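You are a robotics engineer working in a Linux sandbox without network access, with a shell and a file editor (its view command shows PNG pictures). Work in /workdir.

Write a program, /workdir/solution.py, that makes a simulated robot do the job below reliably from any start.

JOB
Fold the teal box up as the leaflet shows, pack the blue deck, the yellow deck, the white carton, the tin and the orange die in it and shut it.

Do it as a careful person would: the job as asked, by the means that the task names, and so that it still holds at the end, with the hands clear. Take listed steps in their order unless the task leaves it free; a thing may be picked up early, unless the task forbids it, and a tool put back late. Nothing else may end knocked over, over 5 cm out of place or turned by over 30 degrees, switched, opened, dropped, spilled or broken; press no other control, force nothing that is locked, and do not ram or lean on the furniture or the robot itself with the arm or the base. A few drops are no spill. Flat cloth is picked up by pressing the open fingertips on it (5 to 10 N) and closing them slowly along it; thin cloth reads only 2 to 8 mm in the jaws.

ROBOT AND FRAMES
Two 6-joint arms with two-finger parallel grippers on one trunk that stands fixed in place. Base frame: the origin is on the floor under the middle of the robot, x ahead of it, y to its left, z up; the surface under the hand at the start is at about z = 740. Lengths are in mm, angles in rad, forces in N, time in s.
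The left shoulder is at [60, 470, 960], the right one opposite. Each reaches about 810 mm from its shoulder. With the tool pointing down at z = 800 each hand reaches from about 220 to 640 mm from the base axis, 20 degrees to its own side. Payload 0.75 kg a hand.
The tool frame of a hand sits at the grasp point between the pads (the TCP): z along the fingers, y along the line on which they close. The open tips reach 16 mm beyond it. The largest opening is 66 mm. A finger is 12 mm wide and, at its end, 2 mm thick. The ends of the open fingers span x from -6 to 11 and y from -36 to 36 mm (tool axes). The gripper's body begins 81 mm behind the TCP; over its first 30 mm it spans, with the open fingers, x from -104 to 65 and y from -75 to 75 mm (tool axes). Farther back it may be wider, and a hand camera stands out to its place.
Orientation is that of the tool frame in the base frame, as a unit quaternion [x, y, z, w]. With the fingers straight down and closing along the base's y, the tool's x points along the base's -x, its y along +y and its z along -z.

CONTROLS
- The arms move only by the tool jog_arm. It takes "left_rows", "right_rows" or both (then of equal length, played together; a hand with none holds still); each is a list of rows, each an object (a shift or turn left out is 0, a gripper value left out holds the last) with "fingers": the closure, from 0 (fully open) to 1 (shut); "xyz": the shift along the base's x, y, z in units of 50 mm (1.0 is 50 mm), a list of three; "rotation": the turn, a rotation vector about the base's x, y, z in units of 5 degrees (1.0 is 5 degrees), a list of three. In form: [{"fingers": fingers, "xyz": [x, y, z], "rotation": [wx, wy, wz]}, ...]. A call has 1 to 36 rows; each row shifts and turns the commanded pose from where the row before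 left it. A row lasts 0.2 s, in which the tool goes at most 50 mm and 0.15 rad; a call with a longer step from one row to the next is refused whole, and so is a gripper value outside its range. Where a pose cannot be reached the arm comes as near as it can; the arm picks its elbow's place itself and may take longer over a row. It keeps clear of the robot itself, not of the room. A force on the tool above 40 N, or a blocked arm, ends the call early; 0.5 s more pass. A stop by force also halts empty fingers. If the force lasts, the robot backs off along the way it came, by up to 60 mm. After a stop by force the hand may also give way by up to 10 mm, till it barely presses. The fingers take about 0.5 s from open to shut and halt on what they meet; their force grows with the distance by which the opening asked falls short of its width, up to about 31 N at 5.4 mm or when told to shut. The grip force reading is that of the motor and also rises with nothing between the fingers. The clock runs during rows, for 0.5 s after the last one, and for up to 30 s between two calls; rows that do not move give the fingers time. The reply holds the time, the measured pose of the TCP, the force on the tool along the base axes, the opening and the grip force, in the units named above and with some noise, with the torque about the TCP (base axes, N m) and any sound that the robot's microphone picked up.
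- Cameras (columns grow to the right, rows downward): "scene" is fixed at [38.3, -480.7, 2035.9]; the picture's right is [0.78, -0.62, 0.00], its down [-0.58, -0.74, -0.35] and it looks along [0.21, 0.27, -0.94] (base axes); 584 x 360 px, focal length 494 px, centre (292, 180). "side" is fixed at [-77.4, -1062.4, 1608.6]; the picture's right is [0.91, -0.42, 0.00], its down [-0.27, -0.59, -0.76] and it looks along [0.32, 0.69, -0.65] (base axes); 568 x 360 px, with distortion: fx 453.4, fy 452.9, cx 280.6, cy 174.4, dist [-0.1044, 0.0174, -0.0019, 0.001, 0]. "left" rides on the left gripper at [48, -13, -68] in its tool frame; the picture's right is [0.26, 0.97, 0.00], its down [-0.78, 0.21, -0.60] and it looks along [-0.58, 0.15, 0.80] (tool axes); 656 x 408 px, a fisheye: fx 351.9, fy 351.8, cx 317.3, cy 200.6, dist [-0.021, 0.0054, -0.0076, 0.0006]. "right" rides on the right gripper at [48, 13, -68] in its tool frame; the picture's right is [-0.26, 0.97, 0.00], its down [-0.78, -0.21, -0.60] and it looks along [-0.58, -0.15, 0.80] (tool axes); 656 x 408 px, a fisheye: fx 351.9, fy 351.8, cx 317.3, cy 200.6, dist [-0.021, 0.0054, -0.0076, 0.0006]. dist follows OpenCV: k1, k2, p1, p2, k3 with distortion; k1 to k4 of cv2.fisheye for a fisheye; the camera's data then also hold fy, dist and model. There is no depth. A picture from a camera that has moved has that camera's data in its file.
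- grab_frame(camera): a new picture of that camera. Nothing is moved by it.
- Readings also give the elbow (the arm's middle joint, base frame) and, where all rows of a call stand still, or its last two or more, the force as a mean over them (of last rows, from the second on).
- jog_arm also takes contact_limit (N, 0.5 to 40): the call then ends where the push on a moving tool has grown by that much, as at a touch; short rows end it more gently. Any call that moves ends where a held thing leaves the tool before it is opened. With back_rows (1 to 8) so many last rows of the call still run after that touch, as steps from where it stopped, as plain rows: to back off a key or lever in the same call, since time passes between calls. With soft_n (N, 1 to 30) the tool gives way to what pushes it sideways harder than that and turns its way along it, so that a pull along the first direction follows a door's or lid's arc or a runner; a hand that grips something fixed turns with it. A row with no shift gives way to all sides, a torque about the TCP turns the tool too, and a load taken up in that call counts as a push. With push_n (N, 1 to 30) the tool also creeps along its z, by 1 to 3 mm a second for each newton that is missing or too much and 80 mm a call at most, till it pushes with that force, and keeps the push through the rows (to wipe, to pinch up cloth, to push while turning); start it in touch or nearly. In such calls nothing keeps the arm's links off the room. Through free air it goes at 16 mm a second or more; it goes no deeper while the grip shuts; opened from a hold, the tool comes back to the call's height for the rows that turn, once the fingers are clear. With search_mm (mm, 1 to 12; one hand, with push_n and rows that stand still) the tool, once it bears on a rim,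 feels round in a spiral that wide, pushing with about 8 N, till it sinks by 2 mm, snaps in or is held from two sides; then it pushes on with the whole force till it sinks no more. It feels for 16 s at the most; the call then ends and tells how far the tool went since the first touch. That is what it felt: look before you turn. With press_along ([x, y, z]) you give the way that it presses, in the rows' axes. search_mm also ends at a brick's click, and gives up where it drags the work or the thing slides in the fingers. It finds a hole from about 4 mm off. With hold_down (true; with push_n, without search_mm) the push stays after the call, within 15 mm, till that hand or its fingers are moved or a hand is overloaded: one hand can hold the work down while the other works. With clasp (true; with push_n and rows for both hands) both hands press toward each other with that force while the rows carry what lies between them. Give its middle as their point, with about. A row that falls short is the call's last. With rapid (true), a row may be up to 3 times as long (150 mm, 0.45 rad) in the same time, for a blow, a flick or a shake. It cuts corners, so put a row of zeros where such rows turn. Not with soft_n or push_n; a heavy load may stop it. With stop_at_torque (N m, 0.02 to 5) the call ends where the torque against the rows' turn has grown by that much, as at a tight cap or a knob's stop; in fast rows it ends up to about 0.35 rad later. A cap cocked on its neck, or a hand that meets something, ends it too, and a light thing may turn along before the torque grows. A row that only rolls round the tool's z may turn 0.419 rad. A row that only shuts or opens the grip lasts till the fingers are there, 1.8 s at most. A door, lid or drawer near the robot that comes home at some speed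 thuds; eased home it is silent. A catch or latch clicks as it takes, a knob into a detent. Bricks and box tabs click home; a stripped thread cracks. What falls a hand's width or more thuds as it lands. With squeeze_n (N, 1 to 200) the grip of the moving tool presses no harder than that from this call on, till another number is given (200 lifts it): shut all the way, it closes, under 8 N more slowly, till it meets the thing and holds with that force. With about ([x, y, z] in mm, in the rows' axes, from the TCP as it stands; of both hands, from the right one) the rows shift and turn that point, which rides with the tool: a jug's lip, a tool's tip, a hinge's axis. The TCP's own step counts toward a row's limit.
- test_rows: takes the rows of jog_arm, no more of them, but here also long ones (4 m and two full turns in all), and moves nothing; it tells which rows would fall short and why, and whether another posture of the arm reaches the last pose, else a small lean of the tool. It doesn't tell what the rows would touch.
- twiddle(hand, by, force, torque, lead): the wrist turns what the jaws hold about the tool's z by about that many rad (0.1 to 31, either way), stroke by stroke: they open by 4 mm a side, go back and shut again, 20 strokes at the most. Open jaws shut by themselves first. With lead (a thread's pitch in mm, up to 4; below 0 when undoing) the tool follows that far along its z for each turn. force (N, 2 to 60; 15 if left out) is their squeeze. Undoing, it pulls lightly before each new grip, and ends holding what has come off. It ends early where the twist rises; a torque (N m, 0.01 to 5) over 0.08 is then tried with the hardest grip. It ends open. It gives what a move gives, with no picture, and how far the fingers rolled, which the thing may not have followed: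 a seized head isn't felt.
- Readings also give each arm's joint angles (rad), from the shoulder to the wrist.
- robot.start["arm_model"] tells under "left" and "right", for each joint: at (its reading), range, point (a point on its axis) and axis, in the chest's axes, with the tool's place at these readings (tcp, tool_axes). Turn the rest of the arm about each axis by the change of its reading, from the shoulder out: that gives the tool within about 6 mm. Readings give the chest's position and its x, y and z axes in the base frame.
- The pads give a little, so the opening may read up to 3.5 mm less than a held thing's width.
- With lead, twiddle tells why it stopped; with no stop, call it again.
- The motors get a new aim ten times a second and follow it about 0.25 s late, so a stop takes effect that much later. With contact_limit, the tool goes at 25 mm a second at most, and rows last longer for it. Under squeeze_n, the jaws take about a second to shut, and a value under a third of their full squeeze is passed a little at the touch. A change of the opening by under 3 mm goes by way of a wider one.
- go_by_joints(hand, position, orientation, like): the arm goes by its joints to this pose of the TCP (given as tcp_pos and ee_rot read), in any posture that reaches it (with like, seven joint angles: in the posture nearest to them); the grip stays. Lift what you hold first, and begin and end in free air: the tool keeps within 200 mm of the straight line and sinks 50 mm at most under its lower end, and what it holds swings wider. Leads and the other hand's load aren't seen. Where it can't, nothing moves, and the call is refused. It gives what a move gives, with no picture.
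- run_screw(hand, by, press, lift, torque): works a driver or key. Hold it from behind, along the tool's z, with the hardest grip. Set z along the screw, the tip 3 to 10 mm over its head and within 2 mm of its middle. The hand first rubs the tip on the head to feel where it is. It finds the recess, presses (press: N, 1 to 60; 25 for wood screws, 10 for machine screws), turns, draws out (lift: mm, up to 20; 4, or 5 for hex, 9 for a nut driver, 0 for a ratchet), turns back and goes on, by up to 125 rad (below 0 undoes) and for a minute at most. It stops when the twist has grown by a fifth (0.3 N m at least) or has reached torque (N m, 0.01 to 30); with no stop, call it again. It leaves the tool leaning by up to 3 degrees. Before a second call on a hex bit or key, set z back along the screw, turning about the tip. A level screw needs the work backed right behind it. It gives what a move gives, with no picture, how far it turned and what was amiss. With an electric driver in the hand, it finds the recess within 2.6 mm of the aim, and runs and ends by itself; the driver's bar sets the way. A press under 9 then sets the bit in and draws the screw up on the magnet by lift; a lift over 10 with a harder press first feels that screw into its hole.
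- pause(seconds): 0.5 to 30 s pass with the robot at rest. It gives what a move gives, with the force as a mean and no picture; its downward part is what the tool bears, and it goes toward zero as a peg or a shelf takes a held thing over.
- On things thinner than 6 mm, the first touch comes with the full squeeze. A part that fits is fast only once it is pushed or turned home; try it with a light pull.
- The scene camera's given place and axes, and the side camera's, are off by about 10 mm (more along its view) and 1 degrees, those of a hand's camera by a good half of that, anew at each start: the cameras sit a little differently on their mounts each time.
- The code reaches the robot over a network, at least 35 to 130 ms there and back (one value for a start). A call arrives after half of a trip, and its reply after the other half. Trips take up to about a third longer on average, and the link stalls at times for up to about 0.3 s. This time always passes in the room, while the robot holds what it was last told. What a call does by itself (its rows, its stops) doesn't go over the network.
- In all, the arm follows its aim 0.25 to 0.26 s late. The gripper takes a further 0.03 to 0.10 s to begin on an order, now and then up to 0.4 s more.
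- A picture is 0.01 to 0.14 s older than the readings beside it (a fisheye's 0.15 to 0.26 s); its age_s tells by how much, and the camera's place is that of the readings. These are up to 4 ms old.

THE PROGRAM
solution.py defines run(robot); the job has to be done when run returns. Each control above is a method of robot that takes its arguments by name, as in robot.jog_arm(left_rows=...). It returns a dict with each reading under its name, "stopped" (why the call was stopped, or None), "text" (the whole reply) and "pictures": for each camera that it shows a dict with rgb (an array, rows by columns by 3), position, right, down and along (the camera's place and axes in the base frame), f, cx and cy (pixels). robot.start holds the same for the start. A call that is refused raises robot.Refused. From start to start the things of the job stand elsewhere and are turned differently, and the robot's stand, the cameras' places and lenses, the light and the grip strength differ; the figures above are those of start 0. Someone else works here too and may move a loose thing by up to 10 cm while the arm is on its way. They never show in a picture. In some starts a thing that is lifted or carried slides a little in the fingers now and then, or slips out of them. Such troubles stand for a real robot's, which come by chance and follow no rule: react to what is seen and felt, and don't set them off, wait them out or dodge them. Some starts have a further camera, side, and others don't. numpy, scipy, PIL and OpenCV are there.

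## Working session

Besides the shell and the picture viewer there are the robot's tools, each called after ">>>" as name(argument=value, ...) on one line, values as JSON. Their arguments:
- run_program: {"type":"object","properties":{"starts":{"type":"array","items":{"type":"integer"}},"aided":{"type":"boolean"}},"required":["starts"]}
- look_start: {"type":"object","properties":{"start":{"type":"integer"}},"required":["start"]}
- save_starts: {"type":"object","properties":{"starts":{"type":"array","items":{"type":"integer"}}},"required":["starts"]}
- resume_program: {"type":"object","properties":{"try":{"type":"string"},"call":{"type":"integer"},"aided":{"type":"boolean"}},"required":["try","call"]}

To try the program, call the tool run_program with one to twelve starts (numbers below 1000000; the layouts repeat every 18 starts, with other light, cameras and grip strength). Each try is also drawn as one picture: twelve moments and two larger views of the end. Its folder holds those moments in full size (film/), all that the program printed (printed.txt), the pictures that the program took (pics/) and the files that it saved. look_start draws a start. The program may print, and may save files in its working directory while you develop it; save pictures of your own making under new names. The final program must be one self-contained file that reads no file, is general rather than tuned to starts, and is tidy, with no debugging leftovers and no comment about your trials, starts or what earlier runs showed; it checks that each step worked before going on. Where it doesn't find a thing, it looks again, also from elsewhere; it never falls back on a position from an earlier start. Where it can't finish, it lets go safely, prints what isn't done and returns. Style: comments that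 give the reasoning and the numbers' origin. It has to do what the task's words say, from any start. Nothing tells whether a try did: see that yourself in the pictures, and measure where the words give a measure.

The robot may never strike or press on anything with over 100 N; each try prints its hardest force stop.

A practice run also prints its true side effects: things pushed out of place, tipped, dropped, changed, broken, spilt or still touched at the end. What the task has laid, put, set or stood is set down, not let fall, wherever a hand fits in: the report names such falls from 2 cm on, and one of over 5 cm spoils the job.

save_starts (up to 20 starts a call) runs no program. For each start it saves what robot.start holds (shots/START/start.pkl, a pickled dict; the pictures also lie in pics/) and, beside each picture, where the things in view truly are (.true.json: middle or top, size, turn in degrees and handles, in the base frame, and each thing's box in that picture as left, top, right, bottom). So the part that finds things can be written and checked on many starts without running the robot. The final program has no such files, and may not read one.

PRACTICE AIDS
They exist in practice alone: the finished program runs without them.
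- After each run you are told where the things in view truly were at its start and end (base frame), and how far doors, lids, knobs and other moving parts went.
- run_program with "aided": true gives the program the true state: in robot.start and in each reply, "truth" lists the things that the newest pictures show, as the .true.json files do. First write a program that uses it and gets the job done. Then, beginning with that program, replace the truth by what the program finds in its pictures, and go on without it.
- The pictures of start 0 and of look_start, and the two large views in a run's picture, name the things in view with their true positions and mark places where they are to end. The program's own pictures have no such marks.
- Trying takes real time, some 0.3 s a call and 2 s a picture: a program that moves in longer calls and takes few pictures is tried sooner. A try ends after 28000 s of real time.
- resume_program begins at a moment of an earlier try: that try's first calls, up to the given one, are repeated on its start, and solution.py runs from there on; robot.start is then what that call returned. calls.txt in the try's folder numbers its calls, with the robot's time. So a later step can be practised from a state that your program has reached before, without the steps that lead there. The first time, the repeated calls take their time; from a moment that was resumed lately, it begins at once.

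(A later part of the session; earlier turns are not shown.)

```bash
cd /workdir; ls; wc -l src/*.py dev/devtools.py; cat src/f_fold.py
```

```text
__pycache__
build.sh
dev
exp
pics
runs
shots
solution.py
src
start0
  125 src/a_base.py
  188 src/b_arm.py
  157 src/c_rig.py
  138 src/d_box.py
   35 src/e_cal.py
  402 src/f_fold.py
  119 dev/devtools.py
 1164 total


# ---------------------------------------------------------------- folding

class Section:
    """An upright plane across a crease: u runs outward from it, z up from the table."""

    def __init__(self, box, x, y, outward, camera, lean=0.0):
        self.origin, self.out, self.lean = box.at(x, y), box.R @ unit([*outward, 0]), lean
        self.side = np.sign(np.cross(self.out, -EZ) @ box.R @ [*camera, 0])

    def at(self, u, z):
        return self.origin + u * self.out + z * EZ

    def local(self, p):
        return vec((p - self.origin) @ self.out, p[2] - TABLE)

    def pose(self, u, z, tilt, opening, finger=0, ask=None, push=0, step=5.0):
        """The outer fingertip (finger = 1), the inner one (-1) or their middle (0) at (u, z).
        A positive tilt leans the hand inward, which raises the outer finger."""
        across = cosd(tilt) * self.out + sind(tilt) * EZ
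        R = tool(sind(tilt) * self.out - cosd(tilt) * EZ, self.side * across)
        p = self.at(u, z) - finger * across * opening / 2 - R[:, 2] * TIP_HALF * abs(sind(self.lean))
        return Pose(p, R @ turn(EY, -self.lean),
                    opening if ask is None else ask, (0, 0, -push), step)

    def holding(self, angle, r, opening=0.0, lift=0.0, step=5.0):
        """The fingers along a panel that stands at this angle, their tips r from the crease."""
        return self.pose(r * cosd(angle), CARD / 2 + r * sind(angle) + lift, angle - 90, opening, step=step)

    def tip(self, arm, finger):
        return self.local(arm.p + finger * self.side * arm.R[:, 1] * arm.opening / 2)

    def tilt(self, arm):
        return np.degrees(np.arcsin(self.side * arm.R[2, 1]))


class Slipped(Exception):
    """A stroke was cut short."""


class Lever:
    """One hand folding a panel: the inner fingertip pins the blank a little inside the crease,
    and the outer finger works on the panel. All forces stay between the two fingers."""

    def __init__(self, rig, hand, cut, width):
        self.rig, self.hand, self.arm, self.cut, self.width = rig, hand, rig.arms[hand], cut, width
        self.pin = self.behind = self.last = None
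        self.level = -2.0

    def pose(self, tilt, span, squeeze=0.0, push=15, step=1.5):
        # Tilted, the finger stands on the far corner of its 2 mm end.
        return self.cut.pose(self.pin - 2 * (1 - cosd(tilt)), CARD + 2 * sind(max(tilt, 0)), tilt, span, -1,
                             ask=span - squeeze, push=push, step=step)

    def move(self, poses, rest=0, **options):
        if self.rig.move(self.hand, poses, begin=self.last, rest=rest, **options):
            raise Slipped
        self.last = poses[-1]

    def span(self, tilt, angle):
        return self.behind * cosd(tilt) + self.width * cosd(angle - tilt)

    def seat(self, margin):
        cut, arm = self.cut, self.arm
        edge, wide = self.width + margin, min(self.width + 26, OPEN)
        self.rig.travel(self.hand, [cut.pose(edge + 1, z, -4.5, wide, 1, step=s) for z, s in ((60, 30), (6, 12))], within=1.5)
        self.move([cut.pose(edge + 1, 0, -4.5, wide, 1, push=20, step=2)], squeeze_n=4.5)
        for tilt in np.arange(-3.4, 0.5, 0.6):
            both = cut.pose(edge, 0, tilt, wide, 1, push=20, step=0.5)
            self.move([cut.pose(edge, 0, -4.5, arm.opening, 1, push=20), cut.pose(edge, 0, -4.5, wide, 1, push=20, step=2),
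                       both, both, cut.pose(edge, 0, tilt, wide - 8, 1, ask=wide - 11, push=20, step=0.8)], rest=2)
            dbg('.')
            if arm.opening > wide - 8.5 and arm.grip > 3 or 'MOCK' in globals():
                self.pin, self.level = edge - arm.opening - 4, tilt + 0.3
                self.move([self.pose(tilt, arm.opening, 7, push=20), self.pose(tilt + 2.5, arm.opening, 7, push=20, step=0.3)], squeeze_n=8)
                self.behind = arm.opening - self.width
                dbg('b%.0f'%self.behind)
                if arm.grip > 2:
                    return
                break
        raise Slipped

    def meet(self, rest):
        """Takes a raised edge: the outer finger shoves the blank along by a little, which
        makes the distance from the edge to the pin exact."""
        cut = self.cut
        reach = self.width * cosd(rest) + CARD / 2 * sind(rest)
        self.behind = min(25.0, OPEN - 2 - reach)
        wide, z = reach + self.behind, np.interp(rest, (6, 15), (1.5, 3))
        self.pin = -self.behind - 1
        self.rig.travel(self.hand, [cut.pose(reach + 7, h, -3, wide, 1, step=s) for h, s in ((75, 30), (z + 2, 12))], within=2)
        self.move([cut.pose(reach - 1, z, -3, wide, 1, step=2), self.pose(-1, wide),
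                   self.pose(-1, wide, 7, push=21)], rest=2, squeeze_n=5)
        dbg('meet%.0f'%(self.arm.opening - wide))
        self.behind += self.arm.opening - wide

    def rock(self, rest, tilts, squeeze):
        """Rocks the hand over with the panel's edge squeezed: the edge sticks to the finger.
        Returns the panel's angle, or None where the edge got away."""
        depth = self.width * sind(rest - self.level) - self.behind * sind(self.level)
        poses = []
        for t in tilts:
            angle = t + np.degrees(np.arcsin(min((self.behind * sind(t) + depth) / self.width, 0.85)))
            self.pin -= 1.5 if t == 2 else 0.3
            poses.append(self.pose(t, self.span(t, angle), 7, push=21 + t / 8, step=2))
        self.move(poses, squeeze_n=squeeze)
        dbg('r%.0f:%.0f/%.0f'%(angle,self.arm.opening - self.span(t, angle),self.arm.grip))
        return angle if self.arm.grip > 1.5 else None

    def bite(self, tilt, rest):
        """Lets the panel spring back, and takes its edge again, farther up the finger."""
        level = self.level + rest / 8
        self.move([self.pose(tilt, self.arm.opening, 3, push=9, step=3), self.pose(tilt, OPEN, push=9, step=2),
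                   self.pose(level, OPEN, step=4), self.pose(level, OPEN),
                   self.pose(level, self.span(level, rest), 7, push=21)], rest=2, squeeze_n=5)
        self.behind += self.arm.opening - self.span(level, rest)

    def release(self, tilt):
        self.move([self.pose(tilt, s) for s in np.linspace(self.arm.opening, 60, 5)[1:]] + [self.pose(5, OPEN, step=5)])

    def prise(self, rest, margin):
        """Gives a panel that lies (nearly) flat a lasting bend, in small strokes."""
        tilt = None
        if rest < 4:
            self.seat(margin)
            rest = 0.0
        else:
            self.meet(rest)
        for _ in range(4):
            if tilt:
                self.bite(tilt, rest)
            tilt = 16 if rest < 4 else 24
            angle = self.rock(rest, (2, *range(8, tilt + 1, 4)), 7)
            rest = max(rest, 0.56 * (angle - 12)) if angle else max(rest, 4)
            if rest > 24:
                break
        self.release(tilt)

    def turn_over(self, rest):
        """Takes a panel that stands at 20 degrees or more past the upright."""
        self.meet(rest)
        self.rock(rest, (2, 8, 12, 16), 7)
        # Tilted, the push on the pin closes the fingers by itself, so the motor has to ease off.
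        self.rock(rest, range(18, 39, 4), 3.5)
        spans = np.linspace(self.arm.opening, 0.75 * self.behind * cosd(38), 10)[1:]
        self.move([self.pose(38, s, 1, push=22) for s in spans], rest=2, squeeze_n=8)
        self.release(38)


def let_go(rig, hand, up=50.0, opening=OPEN):
    arm = rig.arms[hand]
    p, R = arm.p, arm.R
    rig.move(hand, [Pose(p + 2 * EZ, R, step=4), Pose(p + 4 * EZ, R, opening, step=0.7), Pose(p + up * EZ, R, step=15)])


def first(arm, ways):
    """The first of these (choice, poses) that the arm can follow."""
    for choice, poses in ways:
        if arm.reaches(poses):
            return choice
    raise Failed(f"the {arm.name} hand can't reach its work")


class Grip:
    """A hand's pinch on a standing side wall, by which it carries the box or holds it down."""

    def __init__(self, rig, hand, s, y, camera, lean, wall=90.0):
        self.rig, self.hand, self.s, self.y, self.camera, self.lean = rig, hand, s, y, camera, lean
        self.wall = wall

    def cut(self, box):
        return Section(box, self.s * SIDE_X, self.y, (self.s, 0), (0, self.camera), self.lean)

    def pose(self, box, up=0.0, opening=0.0, push=0.0, step=8.0):
        return self.cut(box).pose(13 * cosd(self.wall), 14 + up, self.wall - 90, opening, push=push, step=step)

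    def take(self, box):
        self.rig.travel(self.hand, [self.pose(box, 60, 46, step=30), self.pose(box, 0, 46, step=12)], within=2.5)
        self.rig.move(self.hand, [self.pose(box)], rest=3, squeeze_n=200)

    def carry(self, box, x, y, yaw, up=0.0):
        to = Box(x, y, yaw)
        to.angle = dict(box.angle)
        way = [Box(*((1 - s) * vec(box.x, box.y, box.yaw) + s * vec(x, y, yaw))) for s in (0, 0.33, 0.67, 1)]
        self.rig.move(self.hand, [self.pose(b, 4) for b in way] + [self.pose(to, up)])
        return to


class Job:
    def __init__(self, rig, box):
        self.rig, self.box, self.left, self.right = rig, box, rig.arms["left"], rig.arms["right"]

    def lever_cut(self, s, leans=(0, 12, 20)):
        def ways():
            for lean in leans:
                for y in (-10, -30, 15, -45, 40):
                    for camera in (-1, 1):
                        cut = Section(self.box, s * SIDE_X, y, (s, 0), (0, camera), -camera * lean)
                        yield cut, [cut.pose(54, 70, -4, OPEN, 1), cut.pose(54, -8, -4, OPEN, 1), cut.pose(-34, 0, 38, 30, -1)]
        return first(self.right, ways())

    def side_wall(self, s, goal):
        rig, name, margin = self.rig, f"side{s}", 4
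        for _ in range(8):
            rest = self.box.angle[name]
            if rest > 50:
                break
            lever = Lever(rig, "right", self.lever_cut(s), WALL)
            try:
                if rest < 19:
                    lever.prise(rest, margin)
                    margin = min(margin + 2, 8)
                else:
                    lever.turn_over(rest)
            except Slipped:
                dbg('slipped')
            let_go(rig, "right", 70)
            self.see("right", {name: rest + 30})
        else:
            raise Failed("a side wall would not come up")

        def arc(grip, box, angles, opening=0.0):
            return [grip.cut(box).holding(a, 17, opening, 1) for a in angles]
        box, start = self.box, max(rest, 75)
        grips = [Grip(rig, "right", s, y, camera, -camera * lean) for lean in (0, 15, 25) for y in (-10, -35) for camera in (-1, 1)]
        grip = first(self.right, ((g, [g.cut(box).holding(start, 75)] + arc(g, box, (start, 90)) + arc(g, Box(*goal), (90, 143))) for g in grips))
        cut = grip.cut(box)
        rig.travel("right", [cut.holding(start, 70, 50, step=30), cut.holding(start, 17, 50, 1, 12)], within=2.5)
        rig.move("right", arc(grip, box, [start]), rest=3, squeeze_n=200)
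        box = self.box = grip.carry(box, *goal)
        rig.move("right", arc(grip, box, (100, 115, 130, 143)), rest=22)
        rig.move("right", arc(grip, box, (125, 105, 88)))
        box.angle[name] = 85.0
        let_go(rig, "right", 70, 46)
        self.survey()

    def side_walls(self):
        y = min(self.board_edge - 215, -175)
        try:
            self.lever_cut(1, [0])
            order = ((1, 402), (-1, 382))
        except Failed:
            order = ((-1, 378), (1, 382))
        for s, x in order:
            self.side_wall(s, (x, y, 0))

    def ear(self, s, end):
        rig, box, name = self.rig, self.box, f"{'front' if end > 0 else 'back'} ear{s}"

        def pose(side, angle, up=17, opening=0.0, step=5.0):
            wall = np.interp(angle, (30, 90), (89, 82))
            return box.bent({name: angle, f"side{s}": wall}).holding(
                name, s * (SIDE_X + up), end * (EAR_Y + 32), (-s, 0), side, opening, step)
        now = box.angle[name]
        angles = np.linspace(now, 140, 7)
        side = first(self.right, ((k, [pose(k, a) for a in angles]) for k in (1, -1)))
        rig.travel("right", [pose(side, now, 70, 40), pose(side, now, 17, 40, 12)], within=2)
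        rig.move("right", [pose(side, now)], rest=3, squeeze_n=200)
        rig.move("right", [pose(side, a, step=5 if a < 115 else 0.8) for a in angles], rest=15)
        rig.move("right", [pose(side, 110), pose(side, 82), *[pose(side, 82, opening=30)] * 2, pose(side, 82, 70, 30, 15)])
        self.see("right", {name: 80})

    def ears(self):
        for s, end in ((1, 1), (1, -1), (-1, -1), (-1, 1)):
            self.ear(s, end)

    def front(self):
        rig, left = self.rig, self.left
        grip = Grip(rig, "right", -1, -30, 1, -30)
        grip.take(self.box)
        box = self.box = grip.carry(self.box, 395, min(self.board_edge - 215, -165), 0, 32)
        self.see("right")
        box = self.box
        cut = Section(box, -55, END_Y, (0, 1), (-1, 0))

        def outer(u, z, tilt=-40, opening=OPEN, step=5):
            return cut.pose(u, z, tilt, opening, 1, step=step)
        rig.travel("left", [outer(100, 80, step=30), outer(100, 18, step=12)], within=2.5)
        rig.move("left", [outer(88, 8), outer(70, 7)])
        grip.wall = 78
        rig.move("right", [grip.pose(box, push=15, step=3)])
        rig.move("left", [outer(70 * cosd(a), 70 * sind(a)) for a in (10, 25, 40, 55, 70)])
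        self.note("left")
        before, box = box, Box(388, min(self.board_edge - 122, -100), 0).bent(box.angle)
        cut = Section(box, -55, END_Y, (0, 1), (-1, 0), 10)
        rig.move("right", [grip.pose(before, push=4)])
        rig.play({"left": left.plan([outer(8, 72, opening=40, step=6)]), "right": self.right.plan([grip.pose(box, push=4, step=6)])})
        grip.wall = 89
        rig.move("right", [grip.pose(box, push=20)])
        self.box = box
        self.see("left")
        cut = Section(self.box, -55, END_Y, (0, 1), (-1, 0), 10)
        rig.move("left", [outer(-3.5 - 30 * sind(a), 47 + 30 * cosd(a), -40 + a / 9, 32, 3) for a in (0, 20, 40, 60, 80, 90)], rest=8)
        self.note("left")
        rig.move("left", [outer(-20, 75, -32, 32), outer(35, 105, -30, 20, 15)])
        self.see("left")
        self.grip = grip

    def roll_over(self):
        rig, left, grip = self.rig, self.left, self.grip
        cut = Section(self.box, -52, END_Y, (0, 1), (-1, 0), 10)

        def inner(u, z, tilt, opening, push=(0, 0), step=4):
            pose = cut.pose(u, z, tilt, opening, -1, step=step)
            pose.push = push[0] * cut.out + push[1] * EZ
            return pose
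        rig.go("left", [inner(70, 95, -25, 0, step=20), inner(65, 52, -25, 0, step=10)])
        self.note("left")
        rig.move("left", [inner(73 * cosd(a), 73 * sind(a), t, o) for a, t, o in ((50, -25, 0), (62, -30, 0), (75, -38, 28), (90, -44, 56))])
        self.note("left")
        rig.move("left", [inner(-24, 69, -46, 60, (-2, 0))])
        self.note("left")

        rig.move("left", [inner(-35, 55, -42, 56, (0, -5))], squeeze_n=25)
        self.note("left")
        rig.move("left", [inner(u, z, tilt, (2.5 - u) / cosd(tilt), (0, -push), 3) for u, z, tilt, push in ((-37, 38, -24, 8), (-32, 25, -10, 7), (-27, 14, -2, 7), (-26, 3, 0, 10))], rest=2)
        self.note("left")
        rig.move("left", [inner(-26, 3, 0, 28, (0, -3)), inner(-17, 3, 0, 18, (0, -2), 2)], squeeze_n=200)
        self.note("left")
        rig.move("left", [inner(-8, 3, 0, 9, (0, -2), 1.5)], rest=2)
        self.note("left")
        rig.move("left", [inner(-5, 3, 0, 3, (0, 0), 1.5)], rest=2)
        self.note("left")
        rig.move("left", [cut.pose(-3.5, 5, 0, 30)] * 2 + [cut.pose(-3.5, 90, -15, 40, step=15)])
        self.see("left", {"front": 90, "top": 90, "inner": 90})
        ways = [[Pose(self.box.at(-45, 77, z), self.box.R @ tool((0.2, -0.05, -1), (k, 0, 0)), 0, (0, 0, -push), step)
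                 for z, push, step in ((75, 0, 30), (50, 0, 8), (45, 22, 1.5), (75, 0, 10))] for k in (1, -1)]
        way = first(left, ((w, w) for w in ways))
        rig.travel("left", way[:2], within=2)
        rig.move("left", way[2:3], rest=3)
        self.note("left")
        rig.move("left", way[3:])
        self.note("left")
        rig.move("right", [grip.pose(self.box)])
        self.box = grip.carry(self.box, 405, min(self.board_edge - 115, -100), 0)
        let_go(rig, "right", 80, 46)
        self.see("right")

    def raise_lid(self):
        rig, box = self.rig, self.box
        rig.travel("right", [Pose(box.at(-20, -260, 150), box.R @ tool((0, 0.5, -1), (0, 1, 0)), OPEN)])
        grip = self.grip = first(self.left, ((g, [g.pose(box, 60), g.pose(box)]) for g in (
            Grip(rig, "left", -1, 20, camera, camera * 42, 89) for camera in (-1, 1))))
        grip.take(box)
        rig.move("left", [grip.pose(box, 32)])
        self.see("left")
        cut = Section(self.box, -35, -END_Y, (0, -1), (-1, 0))

        def outer(u, z, tilt=-48, step=8):
            return cut.pose(u, z, tilt, OPEN, 1, step=step)
        rig.travel("right", [outer(243, 80, step=30), outer(243, 18, step=12)], within=2.5)
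        self.note("right")
        rig.move("right", [outer(230, 7, step=5), outer(208, 7, step=5)])
        rig.move("left", [grip.pose(box, push=20, step=3)])
        self.note("right")
        rig.move("right", [outer(208 * cosd(a), 208 * sind(a), np.interp(a, (20, 90), (-48, -25))) for a in (10, 20, 30, 40)])
        self.note("right")
        rig.move("right", [outer(180 * cosd(a), 180 * sind(a), np.interp(a, (20, 90), (-48, -25))) for a in (55, 70, 85, 100, 110)], rest=15)
        self.note("right")
        rig.move("right", [outer(170 * cosd(a), 170 * sind(a), -25) for a in (90, 70)] + [outer(110, 150, -25), outer(150, 230, -35, 20)])
        self.see("right", {"back": 52, "lid": 8})

    def wing(self, s):
        rig, box, name = self.rig, self.box, f"wing{s}"

        def pose(side, slant, angle, back=0.0, opening=0.0, step=5.0):
            along = vec(-s * sind(slant), cosd(slant))
            return box.bent({name: angle}).holding(name, *(vec(s * (WING_X + 19), LID_Y - 119) - back * along), along, side, opening, step)
        angles = np.linspace(box.angle[name], 150, 7)
        k = first(self.right, (((side, slant), [pose(side, slant, angles[0], 55)] + [pose(side, slant, a) for a in angles])
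                               for slant in (30, 22, 15) for side in (1, -1)))
        dbg(k)
        rig.travel("right", [pose(*k, angles[0], 55, 50, 30), pose(*k, angles[0], 0, 50, 12)], 240, within=2)
        self.note("right")
        rig.move("right", [pose(*k, angles[0])], rest=3, squeeze_n=200)
        rig.move("right", [pose(*k, a, step=5 if a < 115 else 2) for a in angles], rest=20)
        self.note("right")
        rig.move("right", [pose(*k, 115), pose(*k, 88), *[pose(*k, 88, 0, 24)] * 2, pose(*k, 88, 70, 24, 15)])
        self.see("right", {name: 85})

    def wings(self):
        self.wing(1)
        self.wing(-1)

    def flap(self):
        rig, box = self.rig, self.box

        def pose(low, angle, back=0.0, opening=0.0):
            bent = box.bent({"back": box.angle["back"] - low, "flap": angle})
            return bent.holding("flap", 0, FLAP_Y - 12 - back, (0, 1), side, opening, 6)
        low = box.angle["back"] + box.angle["lid"] - 30
        way = [(0, 0), (low / 2, 30), (low, 70), (low, 105)]
        for side in (1, -1):
            if self.right.reaches([pose(*w) for w in way]):
                break
        rig.travel("right", [pose(0, 0, 60, 50), pose(0, 0, 0, 50)], 240, within=2)
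        rig.move("right", [pose(0, 0)], rest=3, squeeze_n=200)
        rig.move("right", [pose(*w) for w in way], rest=10)
        self.note("right")
        rig.move("right", [pose(low, 65), pose(0, 58), *[pose(0, 58, 0, 30)] * 2, pose(0, 58, 60, 30)])
        self.see("right", {"flap": 58})
```

```bash
cd /workdir; cat src/a_base.py src/b_arm.py src/c_rig.py
```

```text
import re

import numpy as np
import cv2
from scipy.ndimage import gaussian_filter1d, map_coordinates
from scipy.optimize import least_squares
from scipy.spatial.transform import Rotation

HANDS = ("left", "right")
TABLE = 740.0
EX, EY, EZ = np.eye(3)


class Failed(Exception):
    """A step could not be brought to its end."""


# ---------------------------------------------------------------- geometry

def vec(*a):
    return np.array(a, float)


def unit(v):
    v = np.asarray(v, float)
    return v / np.linalg.norm(v)


def exp_rot(w):
    return cv2.Rodrigues(np.asarray(w, float))[0]


def log_rot(R):
    return Rotation.from_matrix(R).as_rotvec()


def turn(axis, degrees):
    return exp_rot(unit(axis) * np.radians(degrees))


def sind(a):
    return np.sin(np.radians(a))


def cosd(a):
    return np.cos(np.radians(a))


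def wrap(a, period=360.0):
    return (a + period / 2) % period - period / 2


def tool(z, y):
    """Tool axes with the fingers along z and the closing line as near to y as can be."""
    z = unit(z)
    y = unit(np.asarray(y, float) - z * (z @ y))
    return np.column_stack([np.cross(y, z), y, z])


# ---------------------------------------------------------------- cameras

class View:
    """One picture with its lens and its place (rows of R: right, down, along)."""

    def __init__(self, name, pic):
        self.name = name
        self.rgb = pic["rgb"]
        self.pos = np.array(pic["position"], float)
        self.R = Rotation.from_matrix([pic["right"], pic["down"], pic["along"]]).as_matrix()
        self.f = vec(pic["f"], pic.get("fy", pic["f"]))
        self.c = vec(pic["cx"], pic["cy"])
        self.dist = np.array(pic.get("dist", np.zeros(5)), float)
        self.fisheye = pic.get("model") == "fisheye"
        self.opening = None

    def pixels(self, c):
        """Pixels of points given in the camera's own axes."""
        k = self.dist
        if self.fisheye:
            r = np.hypot(c[:, 0], c[:, 1]) + 1e-9
            t = np.minimum(np.arctan2(r, c[:, 2]), 1.5)
            t2 = t * t
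            m = c[:, :2] * (t * (1 + t2 * (k[0] + t2 * (k[1] + t2 * (k[2] + t2 * k[3])))) / r)[:, None]
        else:
            x, y = (c[:, :2] / np.maximum(c[:, 2:], 1.0)).T
            r2 = np.minimum(x * x + y * y, 1.5)
            s = 1 + r2 * (k[0] + r2 * (k[1] + r2 * k[4]))
            m = np.column_stack([x * s + 2 * k[2] * x * y + k[3] * (r2 + 2 * x * x),
                                 y * s + 2 * k[3] * x * y + k[2] * (r2 + 2 * y * y)])
        return m * self.f + self.c

    def project(self, points, shift=None):
        """Pixels of world points; shift = (rotation vector, offset) moves the camera."""
        d = np.atleast_2d(points) - self.pos
        if shift is not None:
            d = (d - shift[3:]) @ exp_rot(shift[:3])
        return self.pixels(d @ self.R.T)

    def move(self, shift):
        self.R = self.R @ exp_rot(shift[:3]).T
        self.pos = self.pos + shift[3:]

    def rays(self, uv):
        K = np.array([[self.f[0], 0, self.c[0]], [0, self.f[1], self.c[1]], [0, 0, 1]])
        undo = cv2.fisheye.undistortPoints if self.fisheye else cv2.undistortPoints
        m = undo(np.asarray(uv, float).reshape(-1, 1, 2), K, self.dist)[:, 0]
        return np.column_stack([m, np.ones(len(m))]) @ self.R

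    def on_plane(self, uv, z):
        d = self.rays(uv)
        return self.pos + d * ((z - self.pos[2]) / d[:, 2])[:, None]


def sample(image, uv):
    return map_coordinates(image, [uv[..., 1], uv[..., 0]], order=1, cval=np.nan)


def peak(score, steps):
    """Place (between the steps) and height of the highest score in each row."""
    rows = np.arange(len(score))
    k = score.argmax(1)
    j = np.clip(k, 1, score.shape[1] - 2)
    a, b, c = score[rows, j - 1], score[rows, j], score[rows, j + 1]
    sub = np.clip(0.5 * (a - c) / np.minimum(a - 2 * b + c, -1e-6), -0.5, 0.5)
    return steps[j] + sub * (steps[1] - steps[0]), np.where(j == k, b, 0.0), j


# ---------------------------------------------------------------- arms

TIP = vec(4.0, 0.0, 16.0)     # middle of the fingers' end edges in the tool frame
TIP_HALF = 5.3                # half the length of such an edge
OPEN = 66.0
# Per joint: the lag that friction leaves behind the command (rad), the droop for each
# metre of the wrist's lever (rad), and the stiffness (N m per rad).
PLAY = vec(5.5, 11.3, 9.0, 3.5, 3.0, 7.0) * 1e-3
DROOP = vec(0.0, -0.045, -0.05, 0.0, 0.0, 0.0)
STIFF = vec(200.0, 270.0, 270.0, 100.0, 100.0, 50.0)


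class Pose:
    """Where the fingertips are to go: place, axes, opening, push (N) and mm a row."""

    def __init__(self, p, R, opening=None, push=(0, 0, 0), step=30.0):
        self.p, self.R, self.opening = np.array(p, float), R, opening
        self.push, self.step = np.array(push, float), step

    def clears_stand(self):
        """Whether the gripper's body and the wrist keep off the robot's own stand."""
        corners = [(x, y * s, -97) for x, y in ((-104, 20), (-40, 75), (10, 75), (65, 25)) for s in (-1, 1)]
        body, wrist = self.p + np.array(corners) @ self.R.T, self.p - 216 * self.R[:, 2]
        return np.all((body[:, 0] > 186) | (body[:, 2] > 885)) and (wrist[0] > 198 or wrist[2] > 960)


class Arm:
    """One arm. Poses are those of the fingertips, and true ones as far as pictures tell."""

    def __init__(self, name, start):
        model = start["arm_model"][name]
        self.name = name
        self.joints = [i for i, (low, high) in enumerate(model["range"]) if high > low]
        chest = np.array(start["chest position"], float)
        self.zero = np.array(model["at"])[self.joints]
        self.limits = np.array(model["range"])[self.joints]
        self.points = np.array(model["point"])[self.joints] + chest
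        self.axes = np.array([unit(model["axis"][i]) for i in self.joints])
        self.R0 = Rotation.from_matrix(np.array(model["tool_axes"]).T).as_matrix()
        self.p0 = np.array(model["tcp"]) + chest + self.R0 @ TIP
        self.shoulder = self.points[1]
        self.offset = np.zeros(6)     # true joint angles less the read ones
        self.local = np.zeros(6)      # what the last picture added to that
        self.bias = np.zeros(6)       # lag behind the command that the model doesn't explain
        self.slack = np.zeros(6)      # where each joint's command stands within its play
        self.push = np.zeros(3)
        self.opening_asked = OPEN
        self.camera_at = self.camera_axes = None
        self.read(start)
        self.order = self.q - self.droop(self.q)

    def fk(self, q):
        """Place and axes of the fingertips, and the Jacobian (mm and rad for each rad)."""
        R, t = np.eye(3), np.zeros(3)
        axes, points = np.empty((6, 3)), np.empty((6, 3))
        for i in range(6):
            axes[i], points[i] = R @ self.axes[i], R @ self.points[i] + t
            R = R @ exp_rot(self.axes[i] * (q[i] - self.zero[i]))
            t = points[i] - R @ self.points[i]
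        p = R @ self.p0 + t
        return p, R @ self.R0, np.vstack([np.cross(axes, p - points).T, axes.T])

    def ik(self, p, R, q):
        """Joint angles near q for a pose, or None where it is out of reach."""
        q = np.array(q, float)
        for _ in range(60):
            p1, R1, J = self.fk(q)
            e = np.r_[p - p1, 200 * log_rot(R @ R1.T)]
            if np.abs(e).max() < 0.01:
                return q
            J[3:] *= 200
            d = np.linalg.solve(J.T @ J + 9 * np.eye(6), J.T @ e)
            q += d * min(1.0, 0.4 / np.abs(d).max())
        return None

    def droop(self, q):
        p, R, J = self.fk(q)
        return DROOP * (J[2] - np.cross(J[3:].T, 216 * R[:, 2])[:, 2]) / 1000

    def read(self, reply):
        n = self.name
        self.read_R = Rotation.from_quat(reply[n + "_ee_rot"]).as_matrix()
        self.read_tcp = np.array(reply[n + "_tcp_pos"], float)
        q = np.array(reply[n + "_joint angles"])[self.joints]
        fine = self.ik(self.read_tcp + self.read_R @ TIP, self.read_R, q)
        self.q = q if fine is None else fine
        self.opening = reply[n + "_opening"]
        self.force = np.array(reply[n + "_wrist_force"], float)
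        self.grip = reply[n + "_grasp_force"]

    @property
    def true_q(self):
        return self.q + self.offset + self.local

    @property
    def p(self):
        return self.fk(self.true_q)[0]

    @property
    def R(self):
        return self.fk(self.true_q)[1]

    def give(self, q, push):
        """How far the command has to lie beyond q for the fingertips to push so."""
        return self.fk(q)[2][:3].T @ push / 1000 / STIFF

    def plan(self, poses, begin=None, q=None):
        """Per row: the joints' command, their slack, the opening and the push."""
        shift = self.offset + self.local
        if q is None:
            q = self.true_q if begin is None else self.ik(begin.p, begin.R, self.true_q)
        if q is None:
            raise Failed(f"the {self.name} arm can't reach {begin.p.round()}")
        p, R, _ = self.fk(q)
        slack, opening, push, steps = self.slack, self.opening_asked, self.push, []
        for to in poses:
            w = log_rot(to.R @ R.T)
            wanted = opening if to.opening is None else to.opening
            # The TCP and the wrist sweep farther than the tips in a turn.
            n = int(np.ceil(max(np.linalg.norm(to.p - p) / to.step, 1,
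                                np.linalg.norm(w) / min(0.11, 0.02 * to.step))))
            for s in np.arange(1, n + 1) / n:
                q1 = self.ik(p + s * (to.p - p), exp_rot(s * w) @ R, q)
                if q1 is None or not self.within(q1 - shift):
                    raise Failed(f"the {self.name} arm can't reach {to.p.round()}")
                # A joint that reverses first has to cross its play.
                slack = np.clip(slack + 8 * (q1 - q), -PLAY, PLAY)
                q, f = q1, push + s * (to.push - push)
                order = q - shift - self.droop(q) + self.bias + slack + self.give(q, f)
                steps.append((order, slack, opening + s * (wanted - opening), f))
            p, R, opening, push = to.p, to.R, wanted, to.push
        return steps

    def split(self, steps):
        """The same way with no row over the robot's limits of 50 mm and 0.15 rad."""
        short, before = [], self.order
        for order, *others in steps:
            (p, R, _), (p1, R1, _) = self.fk(before), self.fk(order)
            n = int(max(np.linalg.norm(p1 - R1 @ TIP - p + R @ TIP) / 48, np.linalg.norm(log_rot(R1 @ R.T)) / 0.145)) + 1
            short += [(before + (order - before) * (k + 1) / n, *others) for k in range(n)]
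            before = order
        return short

    def postures(self, pose):
        """The joint angles, with the elbow up and the wrist not flipped, that reach a pose."""
        found = []
        d = pose.p - self.shoulder
        for roll in (-2.0, 0.0, 2.0):
            q = self.ik(pose.p, pose.R, np.r_[self.heading(d), 0.3, 1.4, 0.0, 1.4, roll])
            if q is not None and abs(q[3]) < 1.9 and q[4] > 0.2:
                q[5] = wrap(q[5], 2 * np.pi)
                if self.within(q - self.offset - self.local):
                    return q
        return None

    def heading(self, d):
        ahead = self.p0 - self.shoulder
        return self.zero[0] + self.axes[0, 2] * wrap(np.arctan2(d[1], d[0]) - np.arctan2(ahead[1], ahead[0]), 2 * np.pi)

    def reaches(self, poses):
        """Whether the arm can get to the first pose and go on from there through the others."""
        q = self.postures(poses[0])
        try:
            return (q is not None and all(p.clears_stand() for p in poses)
                    and bool(self.plan([Pose(p.p, p.R, step=60) for p in poses], q=q)))
        except Failed:
            return False

    def within(self, q):
        return q[2] > 0.2 and np.all((q > self.limits[:, 0] + 0.05) & (q < self.limits[:, 1] - 0.05))

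    def rows(self, steps):
        p, R, _ = self.fk(self.order)
        rows = []
        for order, _, opening, _ in steps:
            p1, R1, _ = self.fk(order)
            rows.append({"xyz": (((p1 - R1 @ TIP) - (p - R @ TIP)) / 50).tolist(),
                         "rotation": (np.degrees(log_rot(R1 @ R.T)) / 5).tolist(),
                         "fingers": float(np.clip(1 - opening / OPEN, 0, 1))})
            p, R = p1, R1
        return rows

    def learn_bias(self, gain=0.8):
        """In free air, what is left of the lag belongs to the bias."""
        lag = self.order - self.q + self.droop(self.true_q) - self.slack - self.give(self.true_q, self.push)
        self.bias += gain * (lag - self.bias)


class Rig:
    """The robot: both arms and the cameras."""

    def __init__(self, robot):
        self.robot = robot
        self.arms = {h: Arm(h, robot.start) for h in HANDS}
        self.cameras = list(robot.start["pictures"])
        self.fixed = {c: np.zeros(6) for c in self.cameras if c not in HANDS}
        self.sounds = []
        for h, arm in self.arms.items():
            view = View(h, robot.start["pictures"][h])
            arm.camera_at = arm.read_R.T @ (view.pos - arm.read_tcp) - TIP
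            arm.camera_axes = view.R @ arm.read_R

    def call(self, name, **args):
        reply = getattr(self.robot, name)(**args)
        if "left_tcp_pos" in reply:
            for arm in self.arms.values():
                arm.read(reply)
        return reply

    def play(self, plans, loaded=False, **options):
        """Runs planned rows (hand -> steps). Returns why the robot stopped, if it did. Card that
        leaves the fingers ends a call too; the rows then go on, unless the hand is loaded."""
        while True:
            plans = {h: self.arms[h].split(steps) for h, steps in plans.items()}
            count = max(len(steps) for steps in plans.values())
            plans = {h: steps + steps[-1:] * (count - len(steps)) for h, steps in plans.items()}
            rows = {h + "_rows": self.arms[h].rows(steps[:36]) for h, steps in plans.items()}
            reply = self.call("jog_arm", **rows, **options)
            why = reply["stopped"] or ("fell short" if "short" in reply["text"] else None)
            for h, steps in plans.items():
                arm = self.arms[h]
                arm.order, arm.slack, arm.opening_asked, arm.push = steps[:36][-1]
                if why:
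                    # The command is then left about where the arm stands.
                    arm.slack, arm.push = np.zeros(6), np.zeros(3)
                    arm.order = arm.q - arm.droop(arm.true_q) + arm.bias
            done = 36
            if why and "held thing" in why and not loaded:
                done = min(int(re.search(r"row (\d+)", why + " row 1").group(1)), count - 1)
                done = max(done, 1)
            elif why:
                return why
            if done >= count:
                return None
            plans = {h: steps[done:] for h, steps in plans.items()}

    def move(self, hand, poses, begin=None, rest=1, **options):
        steps = self.arms[hand].plan(poses, begin)
        return self.play({hand: steps + steps[-1:] * rest}, **options)

    def ease(self, hand, pose, rows, begin=None, **options):
        """A short move in which the command changes evenly, also while it crosses the joints' play."""
        arm = self.arms[hand]
        order, *others = arm.plan([pose], begin)[-1]
        return self.play({hand: [(arm.order + (order - arm.order) * (k + 1) / rows, *others) for k in range(rows)]}, **options)

    def go(self, hand, poses, within=None):
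        """A move through free air, corrected till the fingertips are so near their aim."""
        arm = self.arms[hand]
        self.move(hand, poses)
        arm.learn_bias()
        end = poses[-1]
        for _ in range(4 if within else 0):
            if np.linalg.norm(arm.p - end.p) < within:
                break
            # The joints' friction acts alike only when the hand comes in the same way again.
            self.move(hand, [Pose(end.p + 12 * unit(poses[-2].p - end.p), end.R, step=12), end])
            arm.learn_bias(1.0)

    def insist(self, hand, pose, within=2.5, limit=25.0):
        """Goes to a pose against a resistance: the soft arm pushes harder till it is there.
        Returns the push that it took."""
        arm, begin = self.arms[hand], None
        for _ in range(4):
            self.move(hand, [pose], begin)
            miss, J = pose.p - arm.p, arm.fk(arm.true_q)[2][:3]
            if np.linalg.norm(miss) < within or np.linalg.norm(pose.push) > limit - 0.1:
                break
            push = pose.push + np.linalg.solve((J / STIFF) @ J.T / 1000 + 0.2 * np.eye(3), miss)
            begin, pose = pose, Pose(pose.p, pose.R, pose.opening, push * min(1, limit / np.linalg.norm(push)))
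        return arm.push

    def travel(self, hand, poses, clear=75.0, within=None):
        """Goes to the first pose by way of the joints, with the tips so far over the table, and
        then on through the others."""
        arm, first = self.arms[hand], poses[0]
        a, b = arm.true_q, arm.postures(first)
        if b is None:
            raise Failed(f"the {hand} arm can't reach {first.p.round()}")
        count = int(np.abs(b - a).max() / 0.3) + 1
        way = []
        for s in np.arange(count + 1) / count:
            p, R, _ = arm.fk(a + s * (b - a))
            p[2] = max(p[2], TABLE + clear)
            way.append(Pose(p, R, first.opening if s else None, step=45))
        self.go(hand, way + poses, within)

    def look(self, name):
        view = View(name, self.call("grab_frame", camera=name)["pictures"][name])
        if name in HANDS:
            self.place_view(view, self.arms[name])
        else:
            view.move(self.fixed[name])
        return view

    @staticmethod
    def place_view(view, arm):
        p, R, _ = arm.fk(arm.true_q)
        view.pos, view.R = p + R @ arm.camera_at, arm.camera_axes @ R.T
        view.opening, view.q = arm.opening, arm.q.copy()


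def finger_edges(opening, side):
    """Outline of a finger's end as its camera sees it (from the tips, tool axes): a point on
    the outer edge, the two corners of the end, a point on the inner edge."""
    y = opening / 2
    return np.array([[8.0, y + 8.5, -13.0], [5.3, y, 0], [-5.2, y, 0], [-8.4, y, -15.0]]) * [1, side, 1]


def calibrate_mount(arm, view):
    """The camera sits some mm off on its mount: its place follows from the fingertips."""
    light = np.minimum(view.rgb.max(2), 110).astype(float)
    starts, ends, signs = [], [], []
    for side in (-1, 1):
        edge = finger_edges(view.opening, side)
        for a, b in zip(edge[:-1], edge[1:]):
            for s in np.linspace(0.15, 0.85, 10):
                starts.append(a + s * (b - a))
                ends.append(starts[-1] + unit(b - a))
                signs.append(-side)

    def seen(at):
        a, b = (view.pixels((np.array(p) - at) @ arm.camera_axes.T) for p in (starts, ends))
        d = (b - a) / np.linalg.norm(b - a, axis=1)[:, None]
        return a, np.column_stack([d[:, 1], -d[:, 0]]) * np.array(signs)[:, None]

    blurred = cv2.GaussianBlur(light, (0, 0), 2)
    best, top = None, -np.inf
    for shift in np.mgrid[-12:12.1:1, -12:12.1:1, -9:9.1:3].reshape(3, -1).T:
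        uv, n = seen(arm.camera_at + shift)
        score = np.nansum(np.minimum(sample(blurred, uv + 3 * n) - sample(blurred, uv - 3 * n), 40))
        if score > top:
            best, top = arm.camera_at + shift, score
    for reach in (7, 4, 3):
        uv, n = seen(best)
        steps = np.arange(-reach, reach + 0.1, 0.5)
        profile = np.nan_to_num(sample(light, uv[:, None] + n[:, None] * steps[:, None]))
        at, height, _ = peak(gaussian_filter1d(profile, 2, axis=1, order=1), steps)
        ok, found = height > 2, uv + n * at[:, None]
        fit = least_squares(lambda x: ((seen(x)[0] - found) * n).sum(1)[ok], best, loss="cauchy")
        best = fit.x
    arm.camera_at = best
    return ok.sum(), np.median(np.abs(fit.fun)), fit.fun, ok
```

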